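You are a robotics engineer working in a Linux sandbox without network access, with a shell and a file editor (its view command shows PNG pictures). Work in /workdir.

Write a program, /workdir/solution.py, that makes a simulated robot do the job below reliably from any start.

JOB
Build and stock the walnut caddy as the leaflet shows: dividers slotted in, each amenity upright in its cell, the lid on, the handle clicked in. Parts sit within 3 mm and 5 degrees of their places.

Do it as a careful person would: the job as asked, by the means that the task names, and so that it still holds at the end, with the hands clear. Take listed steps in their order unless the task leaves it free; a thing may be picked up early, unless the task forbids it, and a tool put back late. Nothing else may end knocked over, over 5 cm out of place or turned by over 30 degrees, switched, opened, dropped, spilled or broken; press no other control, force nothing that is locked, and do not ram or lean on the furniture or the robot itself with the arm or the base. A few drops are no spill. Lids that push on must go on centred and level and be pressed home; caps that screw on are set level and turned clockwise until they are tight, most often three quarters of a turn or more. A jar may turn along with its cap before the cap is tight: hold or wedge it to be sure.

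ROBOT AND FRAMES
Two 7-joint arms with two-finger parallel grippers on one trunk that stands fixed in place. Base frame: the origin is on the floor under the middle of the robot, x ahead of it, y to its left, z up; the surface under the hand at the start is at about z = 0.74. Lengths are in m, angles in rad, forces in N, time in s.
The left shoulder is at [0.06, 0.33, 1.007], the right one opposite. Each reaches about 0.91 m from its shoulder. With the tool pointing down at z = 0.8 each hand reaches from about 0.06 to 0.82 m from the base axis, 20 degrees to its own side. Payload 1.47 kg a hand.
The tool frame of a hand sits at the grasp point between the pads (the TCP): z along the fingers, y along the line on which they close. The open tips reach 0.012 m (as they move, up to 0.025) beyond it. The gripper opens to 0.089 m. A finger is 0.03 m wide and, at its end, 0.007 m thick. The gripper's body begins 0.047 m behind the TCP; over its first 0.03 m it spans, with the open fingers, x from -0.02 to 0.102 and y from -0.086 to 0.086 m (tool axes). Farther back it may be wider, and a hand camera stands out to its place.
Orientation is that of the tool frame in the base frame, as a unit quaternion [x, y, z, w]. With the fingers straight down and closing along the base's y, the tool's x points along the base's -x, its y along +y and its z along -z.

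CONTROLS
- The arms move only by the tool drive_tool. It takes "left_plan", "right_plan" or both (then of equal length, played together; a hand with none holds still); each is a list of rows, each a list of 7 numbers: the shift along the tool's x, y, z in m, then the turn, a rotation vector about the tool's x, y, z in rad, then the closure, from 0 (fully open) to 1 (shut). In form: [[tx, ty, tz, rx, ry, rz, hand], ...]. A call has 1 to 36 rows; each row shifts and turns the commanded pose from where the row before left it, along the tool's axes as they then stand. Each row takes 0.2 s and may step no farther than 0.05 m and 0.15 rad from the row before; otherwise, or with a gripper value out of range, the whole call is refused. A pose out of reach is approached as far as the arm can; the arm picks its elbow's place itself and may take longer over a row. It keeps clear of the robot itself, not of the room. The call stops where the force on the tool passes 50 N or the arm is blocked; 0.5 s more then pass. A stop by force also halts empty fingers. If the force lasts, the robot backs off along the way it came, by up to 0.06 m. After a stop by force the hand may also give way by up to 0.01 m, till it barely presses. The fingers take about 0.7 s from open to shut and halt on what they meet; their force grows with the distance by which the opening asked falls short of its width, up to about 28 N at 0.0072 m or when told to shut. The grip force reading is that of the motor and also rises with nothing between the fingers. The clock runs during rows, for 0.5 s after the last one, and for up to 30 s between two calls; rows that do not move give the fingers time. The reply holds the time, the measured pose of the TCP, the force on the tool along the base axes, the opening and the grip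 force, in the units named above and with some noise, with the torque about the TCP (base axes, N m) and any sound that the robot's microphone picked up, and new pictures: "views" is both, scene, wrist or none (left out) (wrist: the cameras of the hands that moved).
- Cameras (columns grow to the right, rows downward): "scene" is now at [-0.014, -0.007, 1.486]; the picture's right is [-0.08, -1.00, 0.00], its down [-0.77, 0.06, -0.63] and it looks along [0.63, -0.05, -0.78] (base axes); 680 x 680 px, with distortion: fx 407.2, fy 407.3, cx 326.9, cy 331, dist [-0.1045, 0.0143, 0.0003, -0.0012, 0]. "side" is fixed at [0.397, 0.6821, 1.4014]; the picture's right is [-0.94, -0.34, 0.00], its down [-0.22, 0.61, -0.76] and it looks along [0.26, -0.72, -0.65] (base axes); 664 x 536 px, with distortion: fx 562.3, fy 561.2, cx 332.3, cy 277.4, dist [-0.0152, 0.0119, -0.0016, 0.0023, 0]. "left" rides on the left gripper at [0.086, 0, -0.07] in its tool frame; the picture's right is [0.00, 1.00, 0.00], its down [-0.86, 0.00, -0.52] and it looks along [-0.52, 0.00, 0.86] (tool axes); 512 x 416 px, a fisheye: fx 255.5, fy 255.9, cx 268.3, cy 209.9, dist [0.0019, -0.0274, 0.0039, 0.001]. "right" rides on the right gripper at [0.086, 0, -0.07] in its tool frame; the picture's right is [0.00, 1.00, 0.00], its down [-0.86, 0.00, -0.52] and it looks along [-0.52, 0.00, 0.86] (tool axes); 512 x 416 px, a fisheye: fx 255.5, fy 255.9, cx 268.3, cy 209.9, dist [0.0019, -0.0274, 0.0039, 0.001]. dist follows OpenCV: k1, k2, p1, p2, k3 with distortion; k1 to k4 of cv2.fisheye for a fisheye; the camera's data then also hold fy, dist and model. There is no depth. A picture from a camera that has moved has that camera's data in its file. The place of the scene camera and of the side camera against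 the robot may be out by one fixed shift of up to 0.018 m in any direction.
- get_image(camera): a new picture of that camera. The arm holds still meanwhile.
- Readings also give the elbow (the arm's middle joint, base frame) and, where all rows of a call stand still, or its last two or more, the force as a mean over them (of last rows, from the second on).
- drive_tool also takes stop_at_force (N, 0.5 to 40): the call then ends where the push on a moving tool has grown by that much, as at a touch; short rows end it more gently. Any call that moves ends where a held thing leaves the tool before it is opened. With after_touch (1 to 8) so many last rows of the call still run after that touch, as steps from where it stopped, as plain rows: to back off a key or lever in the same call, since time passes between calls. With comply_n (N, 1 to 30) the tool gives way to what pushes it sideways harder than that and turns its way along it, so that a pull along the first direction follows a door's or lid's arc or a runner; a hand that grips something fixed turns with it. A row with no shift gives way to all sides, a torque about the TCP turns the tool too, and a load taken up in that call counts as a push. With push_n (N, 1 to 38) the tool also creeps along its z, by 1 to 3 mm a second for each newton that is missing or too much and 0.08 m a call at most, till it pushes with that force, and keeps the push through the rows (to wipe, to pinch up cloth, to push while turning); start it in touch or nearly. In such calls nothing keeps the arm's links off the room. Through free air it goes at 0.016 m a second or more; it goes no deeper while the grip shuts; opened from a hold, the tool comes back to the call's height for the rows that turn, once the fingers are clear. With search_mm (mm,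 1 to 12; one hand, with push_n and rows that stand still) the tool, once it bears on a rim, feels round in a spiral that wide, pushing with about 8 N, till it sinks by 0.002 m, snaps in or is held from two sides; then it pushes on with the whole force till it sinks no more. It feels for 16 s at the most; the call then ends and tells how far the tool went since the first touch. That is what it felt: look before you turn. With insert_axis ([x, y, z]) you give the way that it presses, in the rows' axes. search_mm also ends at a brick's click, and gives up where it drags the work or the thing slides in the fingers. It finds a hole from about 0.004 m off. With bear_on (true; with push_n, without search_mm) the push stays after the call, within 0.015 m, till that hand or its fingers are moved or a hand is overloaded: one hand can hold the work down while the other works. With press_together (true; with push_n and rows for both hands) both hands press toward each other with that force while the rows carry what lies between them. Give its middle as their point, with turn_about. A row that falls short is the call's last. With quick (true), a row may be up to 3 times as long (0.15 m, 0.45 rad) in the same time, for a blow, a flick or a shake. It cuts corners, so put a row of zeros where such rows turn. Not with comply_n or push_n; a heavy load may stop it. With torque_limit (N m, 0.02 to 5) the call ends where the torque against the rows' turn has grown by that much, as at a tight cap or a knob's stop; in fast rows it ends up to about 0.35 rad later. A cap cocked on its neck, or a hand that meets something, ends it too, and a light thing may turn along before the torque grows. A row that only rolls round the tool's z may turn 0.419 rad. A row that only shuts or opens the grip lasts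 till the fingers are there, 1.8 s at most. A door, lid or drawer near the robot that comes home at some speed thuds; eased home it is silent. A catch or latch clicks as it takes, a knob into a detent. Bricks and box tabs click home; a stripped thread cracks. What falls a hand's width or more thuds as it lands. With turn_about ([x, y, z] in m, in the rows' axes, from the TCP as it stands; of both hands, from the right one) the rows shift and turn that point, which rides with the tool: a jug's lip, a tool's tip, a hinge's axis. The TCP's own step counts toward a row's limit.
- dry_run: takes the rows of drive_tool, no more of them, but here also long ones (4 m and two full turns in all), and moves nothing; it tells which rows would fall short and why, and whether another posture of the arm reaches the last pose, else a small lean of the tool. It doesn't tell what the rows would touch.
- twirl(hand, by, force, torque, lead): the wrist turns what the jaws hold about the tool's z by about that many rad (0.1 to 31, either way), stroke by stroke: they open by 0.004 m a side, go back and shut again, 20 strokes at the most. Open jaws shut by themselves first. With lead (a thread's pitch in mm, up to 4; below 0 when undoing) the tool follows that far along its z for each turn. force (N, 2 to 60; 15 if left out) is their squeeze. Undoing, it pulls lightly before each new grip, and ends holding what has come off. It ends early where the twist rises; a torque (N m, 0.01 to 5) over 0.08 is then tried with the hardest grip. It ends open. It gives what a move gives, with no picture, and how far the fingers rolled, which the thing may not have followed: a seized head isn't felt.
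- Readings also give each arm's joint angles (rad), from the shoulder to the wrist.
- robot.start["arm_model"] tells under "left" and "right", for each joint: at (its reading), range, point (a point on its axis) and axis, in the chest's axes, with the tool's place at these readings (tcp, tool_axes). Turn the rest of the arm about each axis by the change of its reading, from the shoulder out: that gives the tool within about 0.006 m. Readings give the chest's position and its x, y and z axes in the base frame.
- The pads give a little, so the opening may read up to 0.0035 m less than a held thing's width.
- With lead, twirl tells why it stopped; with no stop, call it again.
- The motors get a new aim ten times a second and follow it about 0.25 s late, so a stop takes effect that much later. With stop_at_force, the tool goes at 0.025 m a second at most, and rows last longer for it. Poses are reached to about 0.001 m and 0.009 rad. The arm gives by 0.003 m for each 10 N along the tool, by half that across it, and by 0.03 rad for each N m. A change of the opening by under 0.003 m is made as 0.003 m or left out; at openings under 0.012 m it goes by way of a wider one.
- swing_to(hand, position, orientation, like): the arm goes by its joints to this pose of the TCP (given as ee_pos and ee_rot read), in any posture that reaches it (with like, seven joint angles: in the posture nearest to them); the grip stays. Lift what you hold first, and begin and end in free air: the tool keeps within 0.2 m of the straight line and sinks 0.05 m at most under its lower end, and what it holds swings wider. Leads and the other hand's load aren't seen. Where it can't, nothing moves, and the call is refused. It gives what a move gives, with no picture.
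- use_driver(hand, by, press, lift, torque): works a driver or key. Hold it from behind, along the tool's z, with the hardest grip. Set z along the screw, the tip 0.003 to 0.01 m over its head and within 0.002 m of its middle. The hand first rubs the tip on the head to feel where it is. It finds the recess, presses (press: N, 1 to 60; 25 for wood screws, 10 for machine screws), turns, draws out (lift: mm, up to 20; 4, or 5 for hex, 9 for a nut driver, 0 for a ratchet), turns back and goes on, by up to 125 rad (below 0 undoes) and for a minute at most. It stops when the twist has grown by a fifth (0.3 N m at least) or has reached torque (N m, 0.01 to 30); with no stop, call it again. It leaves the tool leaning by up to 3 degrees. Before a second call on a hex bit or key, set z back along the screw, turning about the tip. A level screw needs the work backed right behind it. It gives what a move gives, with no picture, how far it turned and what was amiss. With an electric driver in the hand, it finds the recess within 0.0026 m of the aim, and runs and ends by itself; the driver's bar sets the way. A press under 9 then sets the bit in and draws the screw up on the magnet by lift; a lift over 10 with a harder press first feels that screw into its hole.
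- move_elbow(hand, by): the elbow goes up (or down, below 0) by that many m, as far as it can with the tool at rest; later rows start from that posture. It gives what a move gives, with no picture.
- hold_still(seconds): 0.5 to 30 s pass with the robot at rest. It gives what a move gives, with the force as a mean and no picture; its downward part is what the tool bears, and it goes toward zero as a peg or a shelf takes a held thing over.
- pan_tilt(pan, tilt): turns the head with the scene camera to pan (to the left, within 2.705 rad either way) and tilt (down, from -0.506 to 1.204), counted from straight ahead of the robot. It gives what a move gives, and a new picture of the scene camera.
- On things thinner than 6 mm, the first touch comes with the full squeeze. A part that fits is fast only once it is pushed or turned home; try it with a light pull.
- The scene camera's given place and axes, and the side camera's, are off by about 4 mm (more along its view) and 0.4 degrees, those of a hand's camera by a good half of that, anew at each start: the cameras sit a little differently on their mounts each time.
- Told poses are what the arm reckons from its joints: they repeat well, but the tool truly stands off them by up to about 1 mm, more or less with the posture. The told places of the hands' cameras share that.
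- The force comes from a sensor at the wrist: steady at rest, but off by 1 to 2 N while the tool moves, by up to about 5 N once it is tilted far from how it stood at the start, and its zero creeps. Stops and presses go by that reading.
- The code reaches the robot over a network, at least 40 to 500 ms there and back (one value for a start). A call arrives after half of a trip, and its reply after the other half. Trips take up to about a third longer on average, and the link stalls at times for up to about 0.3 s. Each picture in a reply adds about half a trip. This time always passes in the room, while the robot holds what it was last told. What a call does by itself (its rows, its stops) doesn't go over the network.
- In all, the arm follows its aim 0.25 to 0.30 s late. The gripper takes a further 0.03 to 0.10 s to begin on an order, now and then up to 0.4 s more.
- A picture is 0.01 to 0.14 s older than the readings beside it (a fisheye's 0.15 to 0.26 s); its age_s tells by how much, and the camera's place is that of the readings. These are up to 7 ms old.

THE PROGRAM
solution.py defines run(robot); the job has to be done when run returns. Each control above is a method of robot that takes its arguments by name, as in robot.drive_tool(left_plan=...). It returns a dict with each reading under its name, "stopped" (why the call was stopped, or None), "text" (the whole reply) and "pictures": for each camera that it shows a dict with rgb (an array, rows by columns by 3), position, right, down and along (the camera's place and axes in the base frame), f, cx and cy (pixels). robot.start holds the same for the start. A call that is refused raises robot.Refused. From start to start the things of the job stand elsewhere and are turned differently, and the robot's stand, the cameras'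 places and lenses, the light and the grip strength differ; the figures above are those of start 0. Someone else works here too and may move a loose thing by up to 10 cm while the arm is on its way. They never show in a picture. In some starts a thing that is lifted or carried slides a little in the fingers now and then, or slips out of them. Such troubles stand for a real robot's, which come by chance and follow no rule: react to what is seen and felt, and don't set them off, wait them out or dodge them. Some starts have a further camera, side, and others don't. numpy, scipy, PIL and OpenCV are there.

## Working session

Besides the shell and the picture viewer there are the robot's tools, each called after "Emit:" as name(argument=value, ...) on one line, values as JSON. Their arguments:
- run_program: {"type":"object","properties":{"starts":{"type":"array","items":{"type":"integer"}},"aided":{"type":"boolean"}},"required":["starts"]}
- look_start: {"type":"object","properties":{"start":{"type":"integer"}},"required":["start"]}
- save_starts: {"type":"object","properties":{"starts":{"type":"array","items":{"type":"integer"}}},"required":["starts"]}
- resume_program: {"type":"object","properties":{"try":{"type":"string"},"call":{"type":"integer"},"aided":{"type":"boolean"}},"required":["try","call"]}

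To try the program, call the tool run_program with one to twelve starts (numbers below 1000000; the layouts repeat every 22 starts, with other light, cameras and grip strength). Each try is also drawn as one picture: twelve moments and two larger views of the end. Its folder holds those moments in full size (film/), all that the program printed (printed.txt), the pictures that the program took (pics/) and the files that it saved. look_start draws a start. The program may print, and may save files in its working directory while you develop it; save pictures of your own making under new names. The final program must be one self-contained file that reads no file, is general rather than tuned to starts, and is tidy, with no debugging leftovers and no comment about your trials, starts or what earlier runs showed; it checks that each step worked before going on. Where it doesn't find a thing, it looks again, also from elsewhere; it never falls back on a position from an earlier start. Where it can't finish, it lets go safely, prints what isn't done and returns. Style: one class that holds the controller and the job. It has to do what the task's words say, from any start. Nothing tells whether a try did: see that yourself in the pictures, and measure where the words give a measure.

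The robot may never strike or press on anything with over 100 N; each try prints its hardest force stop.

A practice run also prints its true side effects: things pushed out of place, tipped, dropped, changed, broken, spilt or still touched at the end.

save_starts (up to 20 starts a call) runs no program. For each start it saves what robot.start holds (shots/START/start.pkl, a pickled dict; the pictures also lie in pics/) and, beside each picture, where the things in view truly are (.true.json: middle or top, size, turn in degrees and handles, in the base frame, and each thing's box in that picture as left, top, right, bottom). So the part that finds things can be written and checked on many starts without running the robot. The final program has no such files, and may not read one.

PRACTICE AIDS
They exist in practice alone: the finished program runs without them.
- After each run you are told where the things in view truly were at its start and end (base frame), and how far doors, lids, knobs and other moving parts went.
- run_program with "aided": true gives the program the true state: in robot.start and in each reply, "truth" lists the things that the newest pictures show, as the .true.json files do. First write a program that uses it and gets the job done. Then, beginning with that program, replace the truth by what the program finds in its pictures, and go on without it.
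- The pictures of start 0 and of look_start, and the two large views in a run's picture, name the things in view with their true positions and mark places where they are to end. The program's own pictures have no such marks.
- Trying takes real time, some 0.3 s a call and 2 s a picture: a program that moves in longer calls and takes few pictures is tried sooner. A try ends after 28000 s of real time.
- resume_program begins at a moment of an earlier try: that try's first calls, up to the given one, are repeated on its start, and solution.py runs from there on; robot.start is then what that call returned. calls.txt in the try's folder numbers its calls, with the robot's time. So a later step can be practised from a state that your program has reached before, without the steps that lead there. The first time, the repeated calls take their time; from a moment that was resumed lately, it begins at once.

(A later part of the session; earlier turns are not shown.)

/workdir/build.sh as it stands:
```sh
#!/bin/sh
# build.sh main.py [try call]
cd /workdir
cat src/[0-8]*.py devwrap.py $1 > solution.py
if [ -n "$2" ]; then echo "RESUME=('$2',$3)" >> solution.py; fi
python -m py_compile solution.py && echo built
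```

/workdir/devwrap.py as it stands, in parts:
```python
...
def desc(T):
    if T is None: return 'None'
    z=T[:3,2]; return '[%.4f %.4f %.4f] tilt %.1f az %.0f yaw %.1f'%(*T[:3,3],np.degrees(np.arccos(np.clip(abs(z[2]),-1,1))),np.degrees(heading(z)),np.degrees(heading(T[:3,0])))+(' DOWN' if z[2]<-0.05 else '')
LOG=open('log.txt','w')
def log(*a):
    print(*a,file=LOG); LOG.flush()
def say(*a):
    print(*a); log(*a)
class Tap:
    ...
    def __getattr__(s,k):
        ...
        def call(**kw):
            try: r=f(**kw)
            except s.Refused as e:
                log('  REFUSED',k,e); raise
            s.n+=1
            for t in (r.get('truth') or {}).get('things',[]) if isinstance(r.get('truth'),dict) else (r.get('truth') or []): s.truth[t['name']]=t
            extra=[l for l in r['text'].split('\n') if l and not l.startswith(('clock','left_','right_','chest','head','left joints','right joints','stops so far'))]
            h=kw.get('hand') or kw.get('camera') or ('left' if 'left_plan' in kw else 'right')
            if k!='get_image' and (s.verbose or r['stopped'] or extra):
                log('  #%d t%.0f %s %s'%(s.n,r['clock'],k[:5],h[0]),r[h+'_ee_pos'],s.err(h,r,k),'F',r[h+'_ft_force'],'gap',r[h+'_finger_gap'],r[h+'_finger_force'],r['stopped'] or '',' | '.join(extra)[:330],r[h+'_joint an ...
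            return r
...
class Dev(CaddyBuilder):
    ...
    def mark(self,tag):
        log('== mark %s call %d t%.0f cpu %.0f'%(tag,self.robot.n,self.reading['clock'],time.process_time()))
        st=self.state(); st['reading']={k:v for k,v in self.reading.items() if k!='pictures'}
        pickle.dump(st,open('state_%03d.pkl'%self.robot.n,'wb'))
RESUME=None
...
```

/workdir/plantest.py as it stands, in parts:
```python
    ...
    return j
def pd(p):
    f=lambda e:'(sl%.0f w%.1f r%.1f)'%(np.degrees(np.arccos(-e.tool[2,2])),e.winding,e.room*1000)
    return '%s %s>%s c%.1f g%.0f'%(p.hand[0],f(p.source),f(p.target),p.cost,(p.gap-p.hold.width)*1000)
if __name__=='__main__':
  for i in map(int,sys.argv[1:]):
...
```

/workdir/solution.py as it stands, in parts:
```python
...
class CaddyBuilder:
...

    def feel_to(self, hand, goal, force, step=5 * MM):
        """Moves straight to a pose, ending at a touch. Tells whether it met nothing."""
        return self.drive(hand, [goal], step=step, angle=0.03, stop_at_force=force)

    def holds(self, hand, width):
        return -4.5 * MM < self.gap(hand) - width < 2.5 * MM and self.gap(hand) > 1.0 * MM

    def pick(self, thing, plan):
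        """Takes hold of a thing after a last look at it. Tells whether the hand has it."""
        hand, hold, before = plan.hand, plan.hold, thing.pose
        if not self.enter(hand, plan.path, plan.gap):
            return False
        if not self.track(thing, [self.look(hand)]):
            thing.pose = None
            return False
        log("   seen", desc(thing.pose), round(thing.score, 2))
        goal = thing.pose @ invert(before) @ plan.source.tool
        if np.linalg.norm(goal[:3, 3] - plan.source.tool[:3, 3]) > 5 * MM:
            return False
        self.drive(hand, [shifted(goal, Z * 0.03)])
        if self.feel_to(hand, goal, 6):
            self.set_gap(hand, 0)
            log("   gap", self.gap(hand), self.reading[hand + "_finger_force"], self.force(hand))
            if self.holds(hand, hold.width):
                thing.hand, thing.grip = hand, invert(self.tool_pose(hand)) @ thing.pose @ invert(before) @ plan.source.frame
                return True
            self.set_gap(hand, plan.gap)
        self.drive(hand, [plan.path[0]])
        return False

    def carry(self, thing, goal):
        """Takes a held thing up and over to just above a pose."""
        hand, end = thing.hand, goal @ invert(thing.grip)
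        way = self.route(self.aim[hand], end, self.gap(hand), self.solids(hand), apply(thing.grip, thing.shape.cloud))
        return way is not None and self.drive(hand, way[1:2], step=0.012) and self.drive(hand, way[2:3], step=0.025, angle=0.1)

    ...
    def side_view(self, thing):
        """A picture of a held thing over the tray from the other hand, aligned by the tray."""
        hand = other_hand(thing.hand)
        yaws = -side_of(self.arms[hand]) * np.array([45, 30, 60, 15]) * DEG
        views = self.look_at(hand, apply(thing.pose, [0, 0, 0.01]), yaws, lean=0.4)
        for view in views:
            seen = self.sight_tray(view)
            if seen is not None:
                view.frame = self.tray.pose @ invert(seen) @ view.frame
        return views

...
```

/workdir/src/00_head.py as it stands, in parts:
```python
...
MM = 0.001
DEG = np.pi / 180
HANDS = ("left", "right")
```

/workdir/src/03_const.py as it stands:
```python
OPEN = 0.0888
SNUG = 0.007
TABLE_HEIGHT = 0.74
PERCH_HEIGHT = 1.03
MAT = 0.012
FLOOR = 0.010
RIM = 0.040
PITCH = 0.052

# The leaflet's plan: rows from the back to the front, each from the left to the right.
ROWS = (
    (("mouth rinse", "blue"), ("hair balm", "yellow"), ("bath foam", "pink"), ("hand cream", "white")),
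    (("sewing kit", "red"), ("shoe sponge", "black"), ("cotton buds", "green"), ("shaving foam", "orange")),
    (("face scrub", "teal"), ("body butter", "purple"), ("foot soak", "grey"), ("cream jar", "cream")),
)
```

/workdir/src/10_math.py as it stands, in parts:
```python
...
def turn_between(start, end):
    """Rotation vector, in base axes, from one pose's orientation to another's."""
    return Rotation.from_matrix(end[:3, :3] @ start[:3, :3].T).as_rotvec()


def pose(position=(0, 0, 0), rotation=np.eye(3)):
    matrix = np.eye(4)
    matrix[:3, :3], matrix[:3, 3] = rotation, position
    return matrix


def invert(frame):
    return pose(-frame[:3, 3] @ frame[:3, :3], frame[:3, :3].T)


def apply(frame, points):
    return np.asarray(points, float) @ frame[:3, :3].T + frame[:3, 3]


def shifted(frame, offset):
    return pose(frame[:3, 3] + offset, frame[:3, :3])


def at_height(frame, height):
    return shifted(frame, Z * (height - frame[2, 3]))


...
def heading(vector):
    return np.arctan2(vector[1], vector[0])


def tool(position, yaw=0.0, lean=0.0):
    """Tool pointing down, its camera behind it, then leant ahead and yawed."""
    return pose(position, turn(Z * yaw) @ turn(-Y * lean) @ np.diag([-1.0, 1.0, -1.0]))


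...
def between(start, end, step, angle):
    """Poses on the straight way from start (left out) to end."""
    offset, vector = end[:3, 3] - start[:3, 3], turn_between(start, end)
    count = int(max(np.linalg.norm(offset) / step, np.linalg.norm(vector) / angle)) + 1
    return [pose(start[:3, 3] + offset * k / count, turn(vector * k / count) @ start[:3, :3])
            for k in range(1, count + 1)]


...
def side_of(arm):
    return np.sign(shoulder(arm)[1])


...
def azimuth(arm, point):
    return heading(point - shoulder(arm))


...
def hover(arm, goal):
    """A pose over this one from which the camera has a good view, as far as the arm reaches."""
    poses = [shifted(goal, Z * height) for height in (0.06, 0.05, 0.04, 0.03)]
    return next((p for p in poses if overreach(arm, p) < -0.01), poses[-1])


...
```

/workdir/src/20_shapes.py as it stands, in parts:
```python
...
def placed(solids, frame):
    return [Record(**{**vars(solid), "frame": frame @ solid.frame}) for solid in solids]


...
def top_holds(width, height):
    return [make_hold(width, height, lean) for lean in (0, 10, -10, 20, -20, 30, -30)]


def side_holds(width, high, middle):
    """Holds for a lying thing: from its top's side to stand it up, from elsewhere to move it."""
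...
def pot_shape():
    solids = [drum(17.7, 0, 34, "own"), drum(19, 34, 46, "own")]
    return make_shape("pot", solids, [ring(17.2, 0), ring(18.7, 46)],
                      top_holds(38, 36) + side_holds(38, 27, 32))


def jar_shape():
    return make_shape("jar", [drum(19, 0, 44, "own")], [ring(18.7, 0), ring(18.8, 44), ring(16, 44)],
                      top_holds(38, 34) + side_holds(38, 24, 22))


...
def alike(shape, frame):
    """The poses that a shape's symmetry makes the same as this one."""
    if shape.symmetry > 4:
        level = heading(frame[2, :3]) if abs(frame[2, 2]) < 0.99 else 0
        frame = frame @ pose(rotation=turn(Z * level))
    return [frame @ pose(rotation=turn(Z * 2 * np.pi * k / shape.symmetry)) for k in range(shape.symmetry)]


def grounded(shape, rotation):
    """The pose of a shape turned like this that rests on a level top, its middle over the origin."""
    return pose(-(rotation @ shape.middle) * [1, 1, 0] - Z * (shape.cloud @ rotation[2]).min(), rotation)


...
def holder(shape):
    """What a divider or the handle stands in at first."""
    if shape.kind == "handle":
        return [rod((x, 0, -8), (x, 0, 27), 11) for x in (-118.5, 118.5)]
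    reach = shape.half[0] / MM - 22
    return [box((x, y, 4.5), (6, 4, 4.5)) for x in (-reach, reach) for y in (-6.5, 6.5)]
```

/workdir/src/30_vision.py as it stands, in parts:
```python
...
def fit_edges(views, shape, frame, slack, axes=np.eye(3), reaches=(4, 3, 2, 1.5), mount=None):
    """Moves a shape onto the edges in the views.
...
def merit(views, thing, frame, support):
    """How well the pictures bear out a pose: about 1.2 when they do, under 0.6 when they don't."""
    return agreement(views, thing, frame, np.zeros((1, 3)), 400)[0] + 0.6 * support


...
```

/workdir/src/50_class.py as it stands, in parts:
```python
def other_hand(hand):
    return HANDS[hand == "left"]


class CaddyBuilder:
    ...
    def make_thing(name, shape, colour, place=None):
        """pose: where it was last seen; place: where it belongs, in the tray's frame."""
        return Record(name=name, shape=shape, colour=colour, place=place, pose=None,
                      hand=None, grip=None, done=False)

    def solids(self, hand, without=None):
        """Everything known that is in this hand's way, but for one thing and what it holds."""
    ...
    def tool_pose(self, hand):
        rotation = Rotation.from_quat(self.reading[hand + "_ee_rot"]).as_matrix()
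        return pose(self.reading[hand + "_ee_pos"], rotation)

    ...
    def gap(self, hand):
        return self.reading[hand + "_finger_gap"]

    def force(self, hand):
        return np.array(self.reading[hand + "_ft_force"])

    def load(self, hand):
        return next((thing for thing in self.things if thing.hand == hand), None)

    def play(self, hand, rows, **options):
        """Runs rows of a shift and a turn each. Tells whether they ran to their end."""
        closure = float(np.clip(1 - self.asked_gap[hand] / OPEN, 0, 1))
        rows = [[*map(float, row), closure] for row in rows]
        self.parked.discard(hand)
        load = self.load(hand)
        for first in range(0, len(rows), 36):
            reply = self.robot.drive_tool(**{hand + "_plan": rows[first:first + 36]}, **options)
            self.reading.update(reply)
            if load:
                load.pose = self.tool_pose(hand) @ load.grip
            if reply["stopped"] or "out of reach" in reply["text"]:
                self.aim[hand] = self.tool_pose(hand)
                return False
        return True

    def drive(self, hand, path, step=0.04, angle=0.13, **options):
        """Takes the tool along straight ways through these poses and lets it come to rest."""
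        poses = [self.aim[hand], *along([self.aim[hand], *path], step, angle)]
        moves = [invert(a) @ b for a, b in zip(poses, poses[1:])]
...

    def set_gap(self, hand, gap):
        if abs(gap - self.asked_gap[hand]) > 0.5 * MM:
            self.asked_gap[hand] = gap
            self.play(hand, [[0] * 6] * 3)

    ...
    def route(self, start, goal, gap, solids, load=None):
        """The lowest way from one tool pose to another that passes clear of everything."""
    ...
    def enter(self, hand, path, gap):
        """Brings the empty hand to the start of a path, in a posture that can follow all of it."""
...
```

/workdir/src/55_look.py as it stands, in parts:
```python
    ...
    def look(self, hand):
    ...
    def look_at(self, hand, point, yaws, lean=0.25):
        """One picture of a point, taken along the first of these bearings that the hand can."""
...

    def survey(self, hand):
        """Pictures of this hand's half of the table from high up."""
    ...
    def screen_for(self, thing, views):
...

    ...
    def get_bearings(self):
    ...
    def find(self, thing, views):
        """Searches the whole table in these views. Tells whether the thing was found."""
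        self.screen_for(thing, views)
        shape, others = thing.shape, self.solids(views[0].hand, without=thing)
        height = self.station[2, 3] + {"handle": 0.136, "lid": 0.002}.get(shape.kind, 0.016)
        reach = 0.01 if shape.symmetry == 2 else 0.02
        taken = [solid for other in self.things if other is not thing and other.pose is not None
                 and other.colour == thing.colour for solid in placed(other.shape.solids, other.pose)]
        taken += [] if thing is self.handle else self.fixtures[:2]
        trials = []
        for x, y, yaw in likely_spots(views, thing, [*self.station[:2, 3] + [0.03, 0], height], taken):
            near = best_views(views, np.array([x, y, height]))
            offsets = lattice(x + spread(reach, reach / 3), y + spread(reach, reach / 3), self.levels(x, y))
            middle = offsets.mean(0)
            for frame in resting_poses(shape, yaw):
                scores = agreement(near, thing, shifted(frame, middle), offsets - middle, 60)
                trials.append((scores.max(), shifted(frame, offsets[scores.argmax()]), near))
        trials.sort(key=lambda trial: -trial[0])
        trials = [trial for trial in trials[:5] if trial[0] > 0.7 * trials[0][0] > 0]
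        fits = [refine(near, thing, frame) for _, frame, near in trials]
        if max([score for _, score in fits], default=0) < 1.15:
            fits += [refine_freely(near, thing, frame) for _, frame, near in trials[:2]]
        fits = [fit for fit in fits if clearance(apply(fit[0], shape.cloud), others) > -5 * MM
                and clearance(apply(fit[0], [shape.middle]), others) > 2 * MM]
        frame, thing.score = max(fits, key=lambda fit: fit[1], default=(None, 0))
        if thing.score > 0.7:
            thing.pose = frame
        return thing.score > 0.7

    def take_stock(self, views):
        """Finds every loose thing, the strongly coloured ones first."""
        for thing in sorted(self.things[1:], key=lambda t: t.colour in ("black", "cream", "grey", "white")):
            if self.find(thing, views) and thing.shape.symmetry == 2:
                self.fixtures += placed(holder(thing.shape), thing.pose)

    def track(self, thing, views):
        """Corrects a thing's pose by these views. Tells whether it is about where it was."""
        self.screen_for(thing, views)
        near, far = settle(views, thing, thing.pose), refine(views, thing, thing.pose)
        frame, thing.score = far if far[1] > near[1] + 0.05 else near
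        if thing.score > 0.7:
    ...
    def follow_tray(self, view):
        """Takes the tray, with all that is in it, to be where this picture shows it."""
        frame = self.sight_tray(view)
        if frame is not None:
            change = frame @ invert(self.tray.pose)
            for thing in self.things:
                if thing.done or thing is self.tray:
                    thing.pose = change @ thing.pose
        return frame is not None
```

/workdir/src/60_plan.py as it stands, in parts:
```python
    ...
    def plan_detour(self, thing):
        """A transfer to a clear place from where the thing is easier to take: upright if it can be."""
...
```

```bash
cd /workdir; python - <<'EOF'
import re
p='src/20_shapes.py'; s=open(p).read()
s=s.replace("top_holds(38, 36) + side_holds(38, 27, 32))","top_holds(38, 37) + side_holds(38, 27, 32))")
s=s.replace("top_holds(38, 34) + side_holds(38, 24, 22))","top_holds(38, 35) + side_holds(38, 24, 22))")
s=s.replace('''def grounded(shape, rotation):''','''def misfit(shape, frame, goal):
    """How far a shape's middle is from where it would be at a goal, and by what angle it is off."""
    offset = np.linalg.norm(apply(frame, shape.middle) - apply(goal, shape.middle))
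    if shape.symmetry > 4:
        return offset, np.arccos(np.clip(frame[:3, 2] @ goal[:3, 2], -1, 1))
    return offset, min(np.linalg.norm(turn_between(frame, twin)) for twin in alike(shape, goal))


def grounded(shape, rotation):''')
open(p,'w').write(s)

p='src/50_class.py'; s=open(p).read()
s=s.replace('''        """pose: where it was last seen; place: where it belongs, in the tray's frame."""
        return Record(name=name, shape=shape, colour=colour, place=place, pose=None,
                      hand=None, grip=None, done=False)
''','''        """place: where it belongs on the tray; pose: where it is; spot: where to look if that is lost."""
        return Record(name=name, shape=shape, colour=colour, place=place, pose=None, spot=None,
                      hand=None, grip=None, width=None, done=False)

    @staticmethod
    def lose(thing):
        thing.spot = apply(thing.pose, thing.shape.middle)
        thing.pose, thing.hand, thing.done = None, None, False
''')
s=s.replace('''            if load:
                load.pose = self.tool_pose(hand) @ load.grip
            if reply["stopped"] or "out of reach" in reply["text"]:
''','''            if load:
                load.pose = self.tool_pose(hand) @ load.grip
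                if "left the tool" in (reply["stopped"] or "") or not self.holds(hand, load.width):
                    self.lose(load)
            if reply["stopped"] or "out of reach" in reply["text"] or (load and not load.hand):
''')
s=s.replace('''    def play(self, hand, rows, **options):''','''    def holds(self, hand, width):
        return -4.5 * MM < self.gap(hand) - width < 2.5 * MM and self.gap(hand) > 1.5 * MM

    def play(self, hand, rows, **options):''')
s=s.replace('''    def set_gap(self, hand, gap):''','''    def feel_to(self, hand, goal, force, step=5 * MM):
        """Moves straight to a pose, ending at a touch. Tells whether it met nothing."""
        return self.drive(hand, [goal], step=step, angle=0.03, stop_at_force=force)

    def trim(self, hand, goal):
        """Goes to a pose nearby, and then makes up for what the arm fell short by."""
        arrived = self.drive(hand, [goal], step=0.01, angle=0.03)
        for _ in range(2):
            miss = (goal - self.tool_pose(hand))[:3, 3]
            if arrived and np.linalg.norm(miss[:2]) > 0.25 * MM:
                arrived = self.drive(hand, [shifted(self.aim[hand], 0.8 * miss)])
        return arrived

    def set_gap(self, hand, gap):''')
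open(p,'w').write(s)

p='src/55_look.py'; s=open(p).read()
s=s.replace('''        if thing.score > 0.7:
            thing.pose = frame
        return thing.score > 0.7

    def take_stock''','''        log("   find", thing.name, len(views), desc(frame), round(thing.score, 2))
        if frame is not None:
            thing.spot = apply(frame, shape.middle)
        thing.pose = frame if thing.score > 0.7 else None
        return thing.pose is not None

    def close_views(self, point):
        """Pictures of a place on the table from two sides."""
        hand = HANDS[bool(point[1] < 0)]
        point = np.array([*point[:2], TABLE_HEIGHT + 0.035])
        outward, side = azimuth(self.arms[hand], point), side_of(self.arms[hand])
        return [view for yaws in ([0.4, 0.7], [1.5, 1.2, 0.9])
                for view in self.look_at(hand, point, outward + side * np.array(yaws))]

    def locate(self, thing):
        """Looks for a thing from near where it may be, and over the whole table in between."""
        for _ in range(3):
            views = [] if thing.spot is None else self.close_views(thing.spot)
            if views and self.find(thing, views):
                return True
            self.find(thing, views + self.survey("left") + self.survey("right"))
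            thing.pose = None
        return False

    def take_stock''')
s=s.replace('''                self.fixtures += placed(holder(thing.shape), thing.pose)
''','''                self.fixtures += placed(holder(thing.shape), thing.pose)
        for group in (self.dividers[:2], self.dividers[2:]):
            found = [thing for thing in group if thing.pose is not None]
            poses = sorted((thing.pose for thing in found), key=lambda f: np.linalg.norm((f - self.station)[:3, 3]))
            for thing, frame in zip(found, poses):
                thing.pose = frame
''')
s=s.replace('''        if thing.score > 0.7:
            thing.pose = frame
        return thing.score > 0.7

    def sight_tray''','''        log("   track", thing.name, desc(frame), round(thing.score, 2), "moved", ((frame - thing.pose)[:3, 3] / MM).round(1))
        if thing.score > 0.7:
            thing.pose = frame
        else:
            self.lose(thing)
        return thing.pose is not None

    def sight_tray''')
s=s.replace('''                if thing.done or thing is self.tray:
''','''                if (thing.done and not thing.hand) or thing is self.tray:
''')
open(p,'w').write(s)
EOF
cat > src/65_carry.py <<'EOF'

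    # ------------------------------------------------------------ picking and putting down

    def pick(self, thing, plan):
        """Takes hold of a thing after a last look at it. Tells whether the hand has it."""
        hand, hold, before = plan.hand, plan.hold, thing.pose
        if not self.enter(hand, plan.path, plan.gap) or not self.track(thing, [self.look(hand)]):
            return False
        goal = thing.pose @ invert(before) @ plan.source.tool
        if np.linalg.norm((goal - plan.source.tool)[:3, 3]) > 5 * MM:
            return False
        self.drive(hand, [shifted(goal, Z * 0.03)])
        if self.feel_to(hand, goal, 6):
            self.set_gap(hand, 0)
            log("   grip", self.gap(hand), self.reading[hand + "_finger_force"], self.force(hand))
            if self.holds(hand, hold.width):
                miss = (invert(self.tool_pose(hand)) @ goal)[:3, 3]
                thing.hand, thing.width = hand, hold.width
                thing.grip = shifted(invert(hold.tool), miss * [1, 0, 1])
                return True
            self.set_gap(hand, plan.gap)
        self.drive(hand, [plan.path[0]], step=0.015)
        self.lose(thing)
        return False

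    def carry(self, thing, goal):
        """Takes a held thing up and over to just above a pose."""
        hand, end = thing.hand, goal @ invert(thing.grip)
        way = self.route(self.aim[hand], end, self.gap(hand), self.solids(hand), apply(thing.grip, thing.shape.cloud))
        return (way is not None and self.drive(hand, way[1:2], step=0.012)
                and self.drive(hand, way[2:3], step=0.025, angle=0.1))

    def sight_load(self, thing, views):
        """How a held thing sits between the pads in these views."""
        self.screen_for(thing, views)
        here = self.tool_pose(thing.hand)
        slack = [3 * MM, 0.5 * MM, 3 * MM, 0.01, 0.05, 0.01]
        frame, support, _ = fit_edges(views, thing.shape, here @ thing.grip, slack, here[:3, :3])
        change = invert(here) @ frame @ invert(thing.grip)
        log("   load", views[0].hand, "shift", ((apply(invert(here) @ frame, thing.shape.middle) - apply(thing.grip, thing.shape.middle)) / MM).round(1),
              "turn", (turn_between(np.eye(4), change) / DEG).round(1), round(support, 2), round(merit(views, thing, frame, support), 2))
        return invert(here) @ frame

    def side_view(self, thing):
        """A picture of a held thing over the tray from the other hand, aligned by the tray."""
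        hand = other_hand(thing.hand)
        across = heading(thing.pose[:3, 1] * np.sign(thing.pose[0, 1] - side_of(self.arms[hand]) * thing.pose[1, 1]))
        yaws = sorted(-side_of(self.arms[hand]) * np.array([45, 30, 60, 15, 75]) * DEG,
                      key=lambda yaw: abs(abs(yaw - across) - 40 * DEG))
        views = self.look_at(hand, apply(thing.pose, [0, 0, 0.01]), yaws, lean=0.4)
        for view in views:
            seen = self.sight_tray(view)
            if seen is not None:
                view.frame = self.tray.pose @ invert(seen) @ view.frame
        return views

    def height_over(self, thing, target):
        return thing.pose[2, 3] - target[2, 3]

    def tool_for(self, thing, target, height):
        return shifted(target, Z * height) @ invert(thing.grip)

    def set_down(self, thing, target):
        """Lowers a held thing till it stands. Tells whether it got down."""
        hand = thing.hand
        self.trim(hand, self.tool_for(thing, target, 0.036))
        if thing.hand:
            self.feel_to(hand, self.tool_for(thing, target, -3 * MM), 4, 3 * MM)
        log("   down", desc(thing.pose))
        return bool(thing.hand) and self.height_over(thing, target) < 0.012

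    def slot_in(self, thing, target):
        """Feels a divider into its grooves and pushes it down. Tells whether it got there."""
        hand = thing.hand
        for lengthwise, across in ((0, 0), (0.7, 0), (-0.7, 0), (1.4, 0.7), (-1.4, -0.7), (0.4, -1.2), (-0.4, 1.2)):
            trial = target @ pose((lengthwise * MM, across * MM, 0))
            self.trim(hand, self.tool_for(thing, trial, 0.033))
            if thing.hand and self.feel_to(hand, shifted(self.aim[hand], -Z * 0.011), 3, MM):
                self.feel_to(hand, shifted(self.aim[hand], -Z * 0.025), 10, 2 * MM)
            if not thing.hand:
                return False
            log("   slot", lengthwise, across, ((thing.pose - target)[:3, 3] / MM).round(1))
            if self.height_over(thing, target) < 2 * MM:
                return True
        return False

    def let_go(self, hand):
        """Opens the fingers a little and draws them up clear of what they held."""
        thing = self.load(hand)
        if thing:
            thing.hand = None
            self.set_gap(hand, max(thing.width + SNUG - 2 * MM, 0.014))
        self.drive(hand, [hover(self.arms[hand], self.aim[hand])], step=0.015)

    def put(self, thing, plan):
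        """Takes a held thing to the plan's end, lets go and looks where it stands."""
        hand, target, tray = plan.hand, plan.target.frame, self.tray.pose
        if self.carry(thing, target):
            view = self.look(hand)
            if plan.direct:
                self.follow_tray(view)
                target = self.tray.pose @ invert(tray) @ target
            if thing.shape.kind == "divider":
                thing.grip = self.sight_load(thing, self.side_view(thing))
                self.slot_in(thing, target)
            else:
                self.sight_load(thing, [view])
                self.set_down(thing, target)
        held = bool(thing.hand)
        self.let_go(hand)
        if held:
            thing.pose = at_height(thing.pose, target[2, 3])
            view = self.look(hand)
            if plan.direct:
                self.follow_tray(view)
            self.track(thing, [view])
EOF
cat > src/70_job.py <<'EOF'

    # ------------------------------------------------------------ the job

    def goal(self, thing):
        return self.jar.pose @ pose(Z * LID_SEAT) if thing is self.lid else self.tray.pose @ thing.place

    def is_home(self, thing):
        offset, angle = misfit(thing.shape, thing.pose, self.goal(thing))
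        log("   misfit", thing.name, round(offset / MM, 1), round(angle / DEG, 1))
        return offset < 2 * MM and angle < 3 * DEG

    def install(self, thing):
        """Brings one thing to its place, from wherever it is or gets to."""
        for _ in range(8):
            if thing.pose is None and not self.locate(thing):
                return
            thing.done = self.is_home(thing)
            if thing.done:
                return
            plan = self.plan(thing, [self.goal(thing)])
            direct = plan is not None
            plan = plan or self.plan_detour(thing)
            if plan is None:
                return
            plan.direct = direct
            log(" plan", thing.name, direct, pd(plan))
            if self.pick(thing, plan):
                self.put(thing, plan)
EOF
sed -i 's/^PITCH = 0.052/PITCH = 0.052\nLID_SEAT = 0.039/' src/03_const.py
python - <<'EOF'
p='/workdir/devwrap.py'; s=open(p).read()
s=s.replace("LOG=open(","""def pd(p):
    f=lambda e:'(sl%.0f w%.1f r%.1f)'%(np.degrees(np.arccos(-e.tool[2,2])),e.winding,e.room*1000)
    return '%s %s>%s c%.1f g%.0f'%(p.hand[0],f(p.source),f(p.target),p.cost,(p.gap-p.hold.width)*1000)
LOG=open(""")
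open(p,'w').write(s)
EOF
cat > m4.py <<'EOF'
def main(j):
    if not RESUME:
        views=j.get_bearings()
        log('tray',desc(j.tray.pose),j.mount)
        j.take_stock(views)
        j.mark('stock')
    for t in j.things:
        for k in ('spot','width'): vars(t).setdefault(k,None)
    for t in j.dividers+j.amenities[:8]+[j.jar]+j.amenities[8:11]:
        if not t.done:
            j.install(t); say(t.name,t.done); j.mark(t.name)
            if not t.done: break
EOF
./build.sh m4.py
```

```text
built
```

Emit:
run_program(starts=[9])

```text
start 9: the program ran to its end; ended at 784 s after 356 calls; force stops 0; side effects: caddy carton broken; picture: runs/013_start9/film.png
truly, at the start (base frame, m): long divider middle [0.68, 0.035, 0.767], turned -90.0 degrees; long divider middle [0.718, 0.035, 0.767], turned -90.0 degrees; short divider middle [0.605, 0.345, 0.767], turned 0.0 degrees; short divider middle [0.605, 0.3, 0.767], turned 0.0 degrees; short divider middle [0.605, 0.255, 0.767], turned 0.0 degrees; mouth rinse middle [0.759, -0.287, 0.798], turned 115.0 degrees; hair balm middle [0.731, -0.128, 0.798], turned -95.0 degrees; bath foam middle [0.684, -0.279, 0.798], turned 9.0 degrees; hand cream middle [0.755, -0.196, 0.798], turned 0.0 degrees; sewing kit carton middle [0.585, -0.303, 0.785], turned 178.0 degrees; shoe sponge carton middle [0.631, -0.209, 0.785], turned -43.0 degrees; cotton buds carton middle [0.569, -0.2, 0.785], turned -87.0 degrees; shaving foam carton middle [0.65, -0.128, 0.785], turned -82.0 degrees; face scrub pot middle [0.464, -0.221, 0.775], turned 30.0 degrees; body butter pot middle [0.404, -0.091, 0.763], turned 111.0 degrees; foot soak pot middle [0.569, -0.128, 0.775], turned -90.0 degrees
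truly, at the end (base frame, m): long divider middle [0.532, 0.055, 0.777], turned -90.0 degrees; long divider middle [0.584, 0.055, 0.777], turned -90.0 degrees; short divider middle [0.558, 0.107, 0.777], turned 0.0 degrees; short divider middle [0.558, 0.055, 0.777], turned 0.0 degrees; short divider middle [0.558, 0.003, 0.777], turned 0.0 degrees; mouth rinse middle [0.61, 0.134, 0.808], turned 144.0 degrees; hair balm middle [0.611, 0.081, 0.808], turned -80.0 degrees; bath foam middle [0.61, 0.028, 0.808], turned 39.0 degrees; hand cream middle [0.61, -0.022, 0.808], turned 15.0 degrees; sewing kit carton middle [0.558, 0.133, 0.795], turned -90.0 degrees; shoe sponge carton middle [0.558, 0.082, 0.795], turned 0.0 degrees; cotton buds carton middle [0.569, -0.199, 0.785], turned -87.0 degrees; shaving foam carton middle [0.65, -0.128, 0.785], turned -82.0 degrees; face scrub pot middle [0.464, -0.221, 0.775], turned 30.0 degrees; body butter pot middle [0.404, -0.091, 0.763], turned 111.0 degrees; foot soak pot middle [0.569, -0.128, 0.775], turned -90.0 degrees
long divider True
long divider True
short divider True
short divider True
short divider True
mouth rinse True
hair balm True
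bath foam True
hand cream True
sewing kit True
shoe sponge True
cotton buds False
```

```bash
cd /workdir; grep -v '^  #' runs/013_start9/log.txt | cut -c1-170 | sed -n 20,190p
```

```text
   find cream jar 22 [0.4218 -0.2866 0.7389] tilt 0.0 az 103 yaw 0.0 1.09
== mark stock call 55 t102 cpu 43
   misfit long divider 149.4 0.1
 plan long divider True l (sl0 w2.0 r12.7)>(sl0 w2.1 r12.7) c0.1 g22
   track long divider [0.6796 0.0350 0.7516] tilt 0.1 az -39 yaw 90.0 1.1 moved [-0.4  0.4  0. ]
   grip 0.004 25.8 [ 0.2  0.  -0.1]
   tray left [0.5578 0.0549 0.7516] tilt 0.0 az -81 yaw -0.0 0.87
   tray right [0.5584 0.0548 0.7514] tilt 0.0 az -82 yaw -0.2 0.84
   load right shift [-0.7 -0.1 -1. ] turn [ 0.1 -1.  -0.1] 0.7 0.98
   slot 0 0 [ 0.3  0.3 28.2]
   slot 0.7 0 [ 0.   0.5 27.2]
   slot -0.7 0 [ 0.5 -0.4 27.7]
   slot 1.4 0.7 [0.5 0.9 0.9]
   tray left [0.5578 0.0550 0.7516] tilt 0.0 az -76 yaw -0.0 0.91
   track long divider [0.5323 0.0552 0.7616] tilt 0.7 az -95 yaw 89.9 1.06 moved [-0.1 -0.6 -0. ]
   misfit long divider 0.5 0.6
long divider True
== mark long divider call 87 t200 cpu 44
   misfit long divider 136.2 0.1
 plan long divider True l (sl15 w1.9 r6.3)>(sl15 w1.9 r8.8) c0.8 g22
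   track long divider [0.7178 0.0349 0.7514] tilt 0.0 az -72 yaw 90.0 1.04 moved [-0.2  0.9  0. ]
   grip 0.004 26.3 [ 0.5 -0.1  0.2]
   tray left [0.5580 0.0551 0.7523] tilt 0.0 az -72 yaw 0.0 0.91
   tray right [0.5587 0.0542 0.7513] tilt 0.0 az -48 yaw -0.1 0.85
   load right shift [-0.1  0.1 -0.7] turn [ 0.   0.2 -0. ] 0.75 1.07
   slot 0 0 [ 0.1 -0.5 -0.4]
   tray left [0.5575 0.0549 0.7520] tilt 0.0 az -81 yaw -0.0 0.9
   track long divider [0.5835 0.0547 0.7623] tilt 0.2 az 135 yaw 89.8 0.95 moved [-0.6  0.1 -0. ]
   misfit long divider 0.4 0.3
long divider True
== mark long divider call 107 t247 cpu 44
   misfit short divider 256.6 0.2
 plan short divider True l (sl0 w3.3 r12.9)>(sl0 w3.7 r8.6) c0.3 g22
   track short divider [0.6031 0.2553 0.7516] tilt 0.2 az -97 yaw -0.1 1.07 moved [-1.9  0.5 -0. ]
   grip 0.004 26.2 [ 0.4  2.1 -0.3]
   tray left [0.5580 0.0551 0.7520] tilt 0.1 az -49 yaw 0.0 0.87
   tray right [0.5584 0.0538 0.7515] tilt 0.1 az -35 yaw -0.1 0.8
   load right shift [ 1.3 -0.  -0.1] turn [ 0.1 -0.1  0.1] 0.7 0.84
   slot 0 0 [-0.2 -0.  29.3]
   slot 0.7 0 [ 0.1  0.1 28.6]
   slot -0.7 0 [-0.2 -0.1 29.4]
   slot 1.4 0.7 [-0.5 -0.4 -0.1]
   tray left [0.5580 0.0548 0.7519] tilt 0.1 az -30 yaw -0.0 0.85
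   track short divider [0.5582 0.0029 0.7619] tilt 0.4 az -103 yaw 180.0 0.99 moved [0.6 0.2 0. ]
   misfit short divider 0.2 0.4
short divider True
== mark short divider call 139 t316 cpu 45
   misfit short divider 249.9 0.2
 plan short divider True l (sl0 w3.2 r12.8)>(sl0 w3.6 r8.5) c0.3 g22
   track short divider [0.6041 0.3001 0.7516] tilt 0.1 az 140 yaw -0.0 1.05 moved [-1.  0. -0.]
   grip 0.004 26.0 [-0.2  0.5 -0.2]
   tray left [0.5578 0.0548 0.7520] tilt 0.1 az -17 yaw -0.0 0.88
   tray right [0.5587 0.0539 0.7514] tilt 0.1 az -9 yaw -0.1 0.84
   load right shift [ 0.6 -0.  -0.1] turn [-0.1 -0.7  0.1] 0.58 0.8
   slot 0 0 [-0.1 -0.2 -0.4]
   tray left [0.5579 0.0549 0.7518] tilt 0.1 az -6 yaw -0.0 0.85
   track short divider [0.5581 0.0548 0.7620] tilt 0.4 az -22 yaw 179.9 1.01 moved [ 0.3  0.2 -0. ]
   misfit short divider 0.4 0.3
short divider True
== mark short divider call 160 t367 cpu 46
   misfit short divider 244.5 4.6
 plan short divider True l (sl5 w3.1 r9.9)>(sl0 w3.6 r8.5) c0.6 g22
   track short divider [0.6031 0.3471 0.7500] tilt 4.5 az -71 yaw 0.0 1.08 moved [-1.9 -0.5 -0. ]
   grip 0.004 25.9 [ 0.  -1.7  0.1]
   tray left [0.5580 0.0550 0.7521] tilt 0.1 az -4 yaw -0.0 0.86
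   tray right [0.5582 0.0545 0.7514] tilt 0.1 az -7 yaw -0.1 0.9
   load right shift [ 1.4  0.  -2. ] turn [-0.   1.5 -0. ] 0.63 0.95
   slot 0 0 [ 0.1  0.1 -0.3]
   tray left [0.5580 0.0549 0.7520] tilt 0.1 az -1 yaw -0.0 0.84
   track short divider [0.5581 0.1072 0.7621] tilt 0.3 az -57 yaw -179.8 1.0 moved [-0.   0.1 -0. ]
   misfit short divider 0.3 0.3
short divider True
== mark short divider call 181 t417 cpu 47
   misfit mouth rinse 446.9 0.2
 plan mouth rinse True r (sl10 w2.6 r30.0)>(sl10 w2.8 r30.0) c0.5 g22
   track mouth rinse [0.7586 -0.2879 0.7520] tilt 0.1 az 98 yaw 0.0 1.06 moved [-0.5  0.5 -0. ]
   grip 0.0208 27.4 [-0.1 -0.1  0.2]
   tray right [0.5579 0.0541 0.7519] tilt 0.1 az 5 yaw -0.1 0.86
   load right shift [ 1.4 -0.2 -2.6] turn [ 0.3 -0.1  0. ] 0.68 0.97
   down [0.6105 0.1331 0.7623] tilt 0.3 az -0 yaw -120.2
   tray right [0.5582 0.0543 0.7520] tilt 0.1 az 9 yaw -0.1 0.88
   track mouth rinse [0.6098 0.1336 0.7618] tilt 0.3 az -15 yaw -120.2 1.09 moved [-0.8  0.6  0. ]
   misfit mouth rinse 1.4 0.2
mouth rinse True
== mark mouth rinse call 197 t457 cpu 48
   misfit hair balm 243.6 0.1
 plan hair balm True r (sl10 w0.9 r30.0)>(sl10 w1.0 r14.1) c0.4 g22
   track hair balm [0.7313 -0.1291 0.7511] tilt 0.1 az 109 yaw 0.0 1.07 moved [-0.9  1.5 -0. ]
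   grip 0.0208 27.9 [ 0.  -0.5  2.1]
   tray right [0.5583 0.0542 0.7510] tilt 0.1 az 4 yaw -0.0 0.85
   load right shift [ 0.1 -0.1 -0.4] turn [-0.1  0.   0. ] 0.66 0.84
   down [0.6113 0.0798 0.7610] tilt 0.1 az -69 yaw -15.3
   tray right [0.5581 0.0543 0.7511] tilt 0.1 az 4 yaw -0.1 0.92
   track hair balm [0.6111 0.0799 0.7609] tilt 0.1 az -66 yaw -15.3 0.9 moved [-0.2  0.1 -0. ]
   misfit hair balm 0.9 0.1
hair balm True
== mark hair balm call 212 t487 cpu 48
   misfit bath foam 317.3 0.1
 plan bath foam True r (sl0 w0.9 r30.0)>(sl0 w0.8 r12.8) c0.1 g22
   track bath foam [0.6838 -0.2801 0.7516] tilt 0.1 az 90 yaw 0.0 1.04 moved [-0.2  0.2 -0. ]
   grip 0.0208 28.2 [ 0.2 -0.1  0.4]
   tray right [0.5581 0.0544 0.7511] tilt 0.1 az 2 yaw -0.1 0.86
   load right shift [ 1.3 -0.7 -1.5] turn [ 0.6  0.2 -0. ] 0.71 0.93
   down [0.6109 0.0279 0.7617] tilt 0.1 az -97 yaw -14.9
   tray right [0.5582 0.0542 0.7511] tilt 0.1 az 2 yaw -0.1 0.91
   track bath foam [0.6105 0.0269 0.7610] tilt 0.1 az -79 yaw -14.9 0.74 moved [-0.4 -1.  -0. ]
   misfit bath foam 1.3 0.1
bath foam True
== mark bath foam call 227 t518 cpu 49
   misfit hand cream 226.0 0.2
 plan hand cream True r (sl10 w0.8 r30.0)>(sl10 w0.8 r11.8) c0.4 g22
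   track hand cream [0.7551 -0.1969 0.7518] tilt 0.1 az 168 yaw 0.0 1.01 moved [ 0.1  0.3 -0. ]
   grip 0.0208 27.7 [-0.1 -0.1  0.2]
   tray right [0.5580 0.0543 0.7514] tilt 0.1 az -0 yaw -0.1 0.79
   load right shift [-0.4  0.3  0.2] turn [-0.2  0.2  0. ] 0.7 0.89
   down [0.6098 -0.0234 0.7616] tilt 0.2 az 10 yaw -15.2
   tray right [0.5579 0.0543 0.7513] tilt 0.1 az 1 yaw -0.1 0.85
   track hand cream [0.6097 -0.0232 0.7614] tilt 0.2 az 19 yaw -15.2 0.86 moved [-0.2  0.2 -0. ]
   misfit hand cream 0.6 0.1
hand cream True
== mark hand cream call 242 t547 cpu 50
   misfit sewing kit 437.0 1.5
 plan sewing kit True r (sl0 w1.6 r30.0)>(sl0 w0.7 r24.7) c0.2 g22
   track sewing kit [0.5846 -0.3042 0.7509] tilt 0.1 az 103 yaw 87.9 1.17 moved [-0.1 -0.4 -0. ]
   grip 0.0332 25.0 [-0.3 -0.1  0.2]
   tray right [0.5580 0.0541 0.7511] tilt 0.1 az 2 yaw -0.1 0.82
   load right shift [-0.6 -0.8  1.2] turn [ 0.2  0.7 -0.2] 0.46 0.85
   down [0.5590 0.1319 0.7610] tilt 0.1 az 90 yaw -0.2
   tray right [0.5582 0.0544 0.7510] tilt 0.1 az 2 yaw 0.0 0.88
   track sewing kit [0.5582 0.1311 0.7611] tilt 0.1 az 84 yaw -0.1 0.85 moved [-0.8 -0.9  0. ]
   misfit sewing kit 1.3 0.2
sewing kit True
== mark sewing kit call 257 t581 cpu 50
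   misfit shoe sponge 299.6 43.5
 plan shoe sponge True r (sl0 w2.5 r9.1)>(sl0 w2.3 r1.8) c0.2 g14
   track shoe sponge [0.6302 -0.2101 0.7512] tilt 0.1 az 72 yaw 46.9 0.98 moved [-0.9 -0.  -0. ]
   grip 0.0328 27.9 [-0.4  0.   0.7]
   tray right [0.5582 0.0537 0.7514] tilt 0.1 az 1 yaw -0.1 0.8
   load right shift [-1.4  0.4  0.7] turn [-0.1  0.8  0.2] 0.51 0.79
   down [0.5580 0.0811 0.7614] tilt 0.0 az 0 yaw -90.2
   tray right [0.5583 0.0541 0.7515] tilt 0.1 az 5 yaw -0.1 0.84
   track shoe sponge [0.5570 0.0813 0.7614] tilt 0.0 az 66 yaw -90.7 0.71 moved [-1.   0.2  0. ]
   misfit shoe sponge 1.8 0.6
shoe sponge True
== mark shoe sponge call 272 t614 cpu 51
   misfit cotton buds 229.8 3.6
 plan cotton buds True r (sl0 w1.8 r30.0)>(sl0 w2.2 r1.7) c0.2 g22
   track cotton buds [0.5688 -0.2009 0.7508] tilt 0.1 az 97 yaw 92.9 1.15 moved [-0.4  0.3 -0. ]
   grip 0.0308 27.6 [-0.5 -0.3  1. ]
   find cotton buds 2 [0.5713 -0.2007 0.7511] tilt 0.1 az 111 yaw 3.0 1.16
   misfit cotton buds 229.3 3.1
 plan cotton buds True r (sl0 w1.8 r30.0)>(sl0 w2.2 r1.7) c0.2 g22
   track cotton buds [0.5710 -0.2008 0.7511] tilt 0.1 az 104 yaw 2.9 0.95 moved [-0.3 -0.2 -0. ]
   grip 0.0308 27.4 [-0.3 -0.1  0.1]
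   find cotton buds 2 [0.5714 -0.2009 0.7510] tilt 0.1 az 115 yaw 2.8 1.18
   misfit cotton buds 229.5 2.9
 plan cotton buds True r (sl0 w1.8 r30.0)>(sl0 w2.2 r1.7) c0.2 g22
   track cotton buds [0.5666 -0.2011 0.7510] tilt 0.1 az 96 yaw 3.4 1.02 moved [-4.7 -0.2 -0. ]
   grip 0.0308 27.8 [-0.2 -0.3  0.1]
   find cotton buds 2 [0.5712 -0.2007 0.7510] tilt 0.1 az 111 yaw 3.1 1.15
   misfit cotton buds 229.3 3.2
 plan cotton buds True r (sl0 w1.8 r30.0)>(sl0 w2.2 r1.7) c0.2 g22
   track cotton buds [0.5666 -0.2011 0.7510] tilt 0.2 az 103 yaw 3.8 1.03 moved [-4.6 -0.4 -0. ]
   grip 0.0308 27.4 [-0.4 -0.1  0.3]
   find cotton buds 2 [0.5710 -0.2007 0.7511] tilt 0.1 az 124 yaw 3.6 1.15
   misfit cotton buds 229.3 3.7
 plan cotton buds True r (sl0 w1.8 r30.0)>(sl0 w2.2 r1.7) c0.2 g22
   track cotton buds [0.5662 -0.2010 0.7511] tilt 0.1 az 126 yaw 4.0 1.05 moved [-4.7 -0.3 -0. ]
   grip 0.0308 27.8 [-0.2  0.2  0.4]
   find cotton buds 2 [0.5709 -0.2007 0.7512] tilt 0.1 az 110 yaw 3.7 1.15
   misfit cotton buds 229.3 3.9
```

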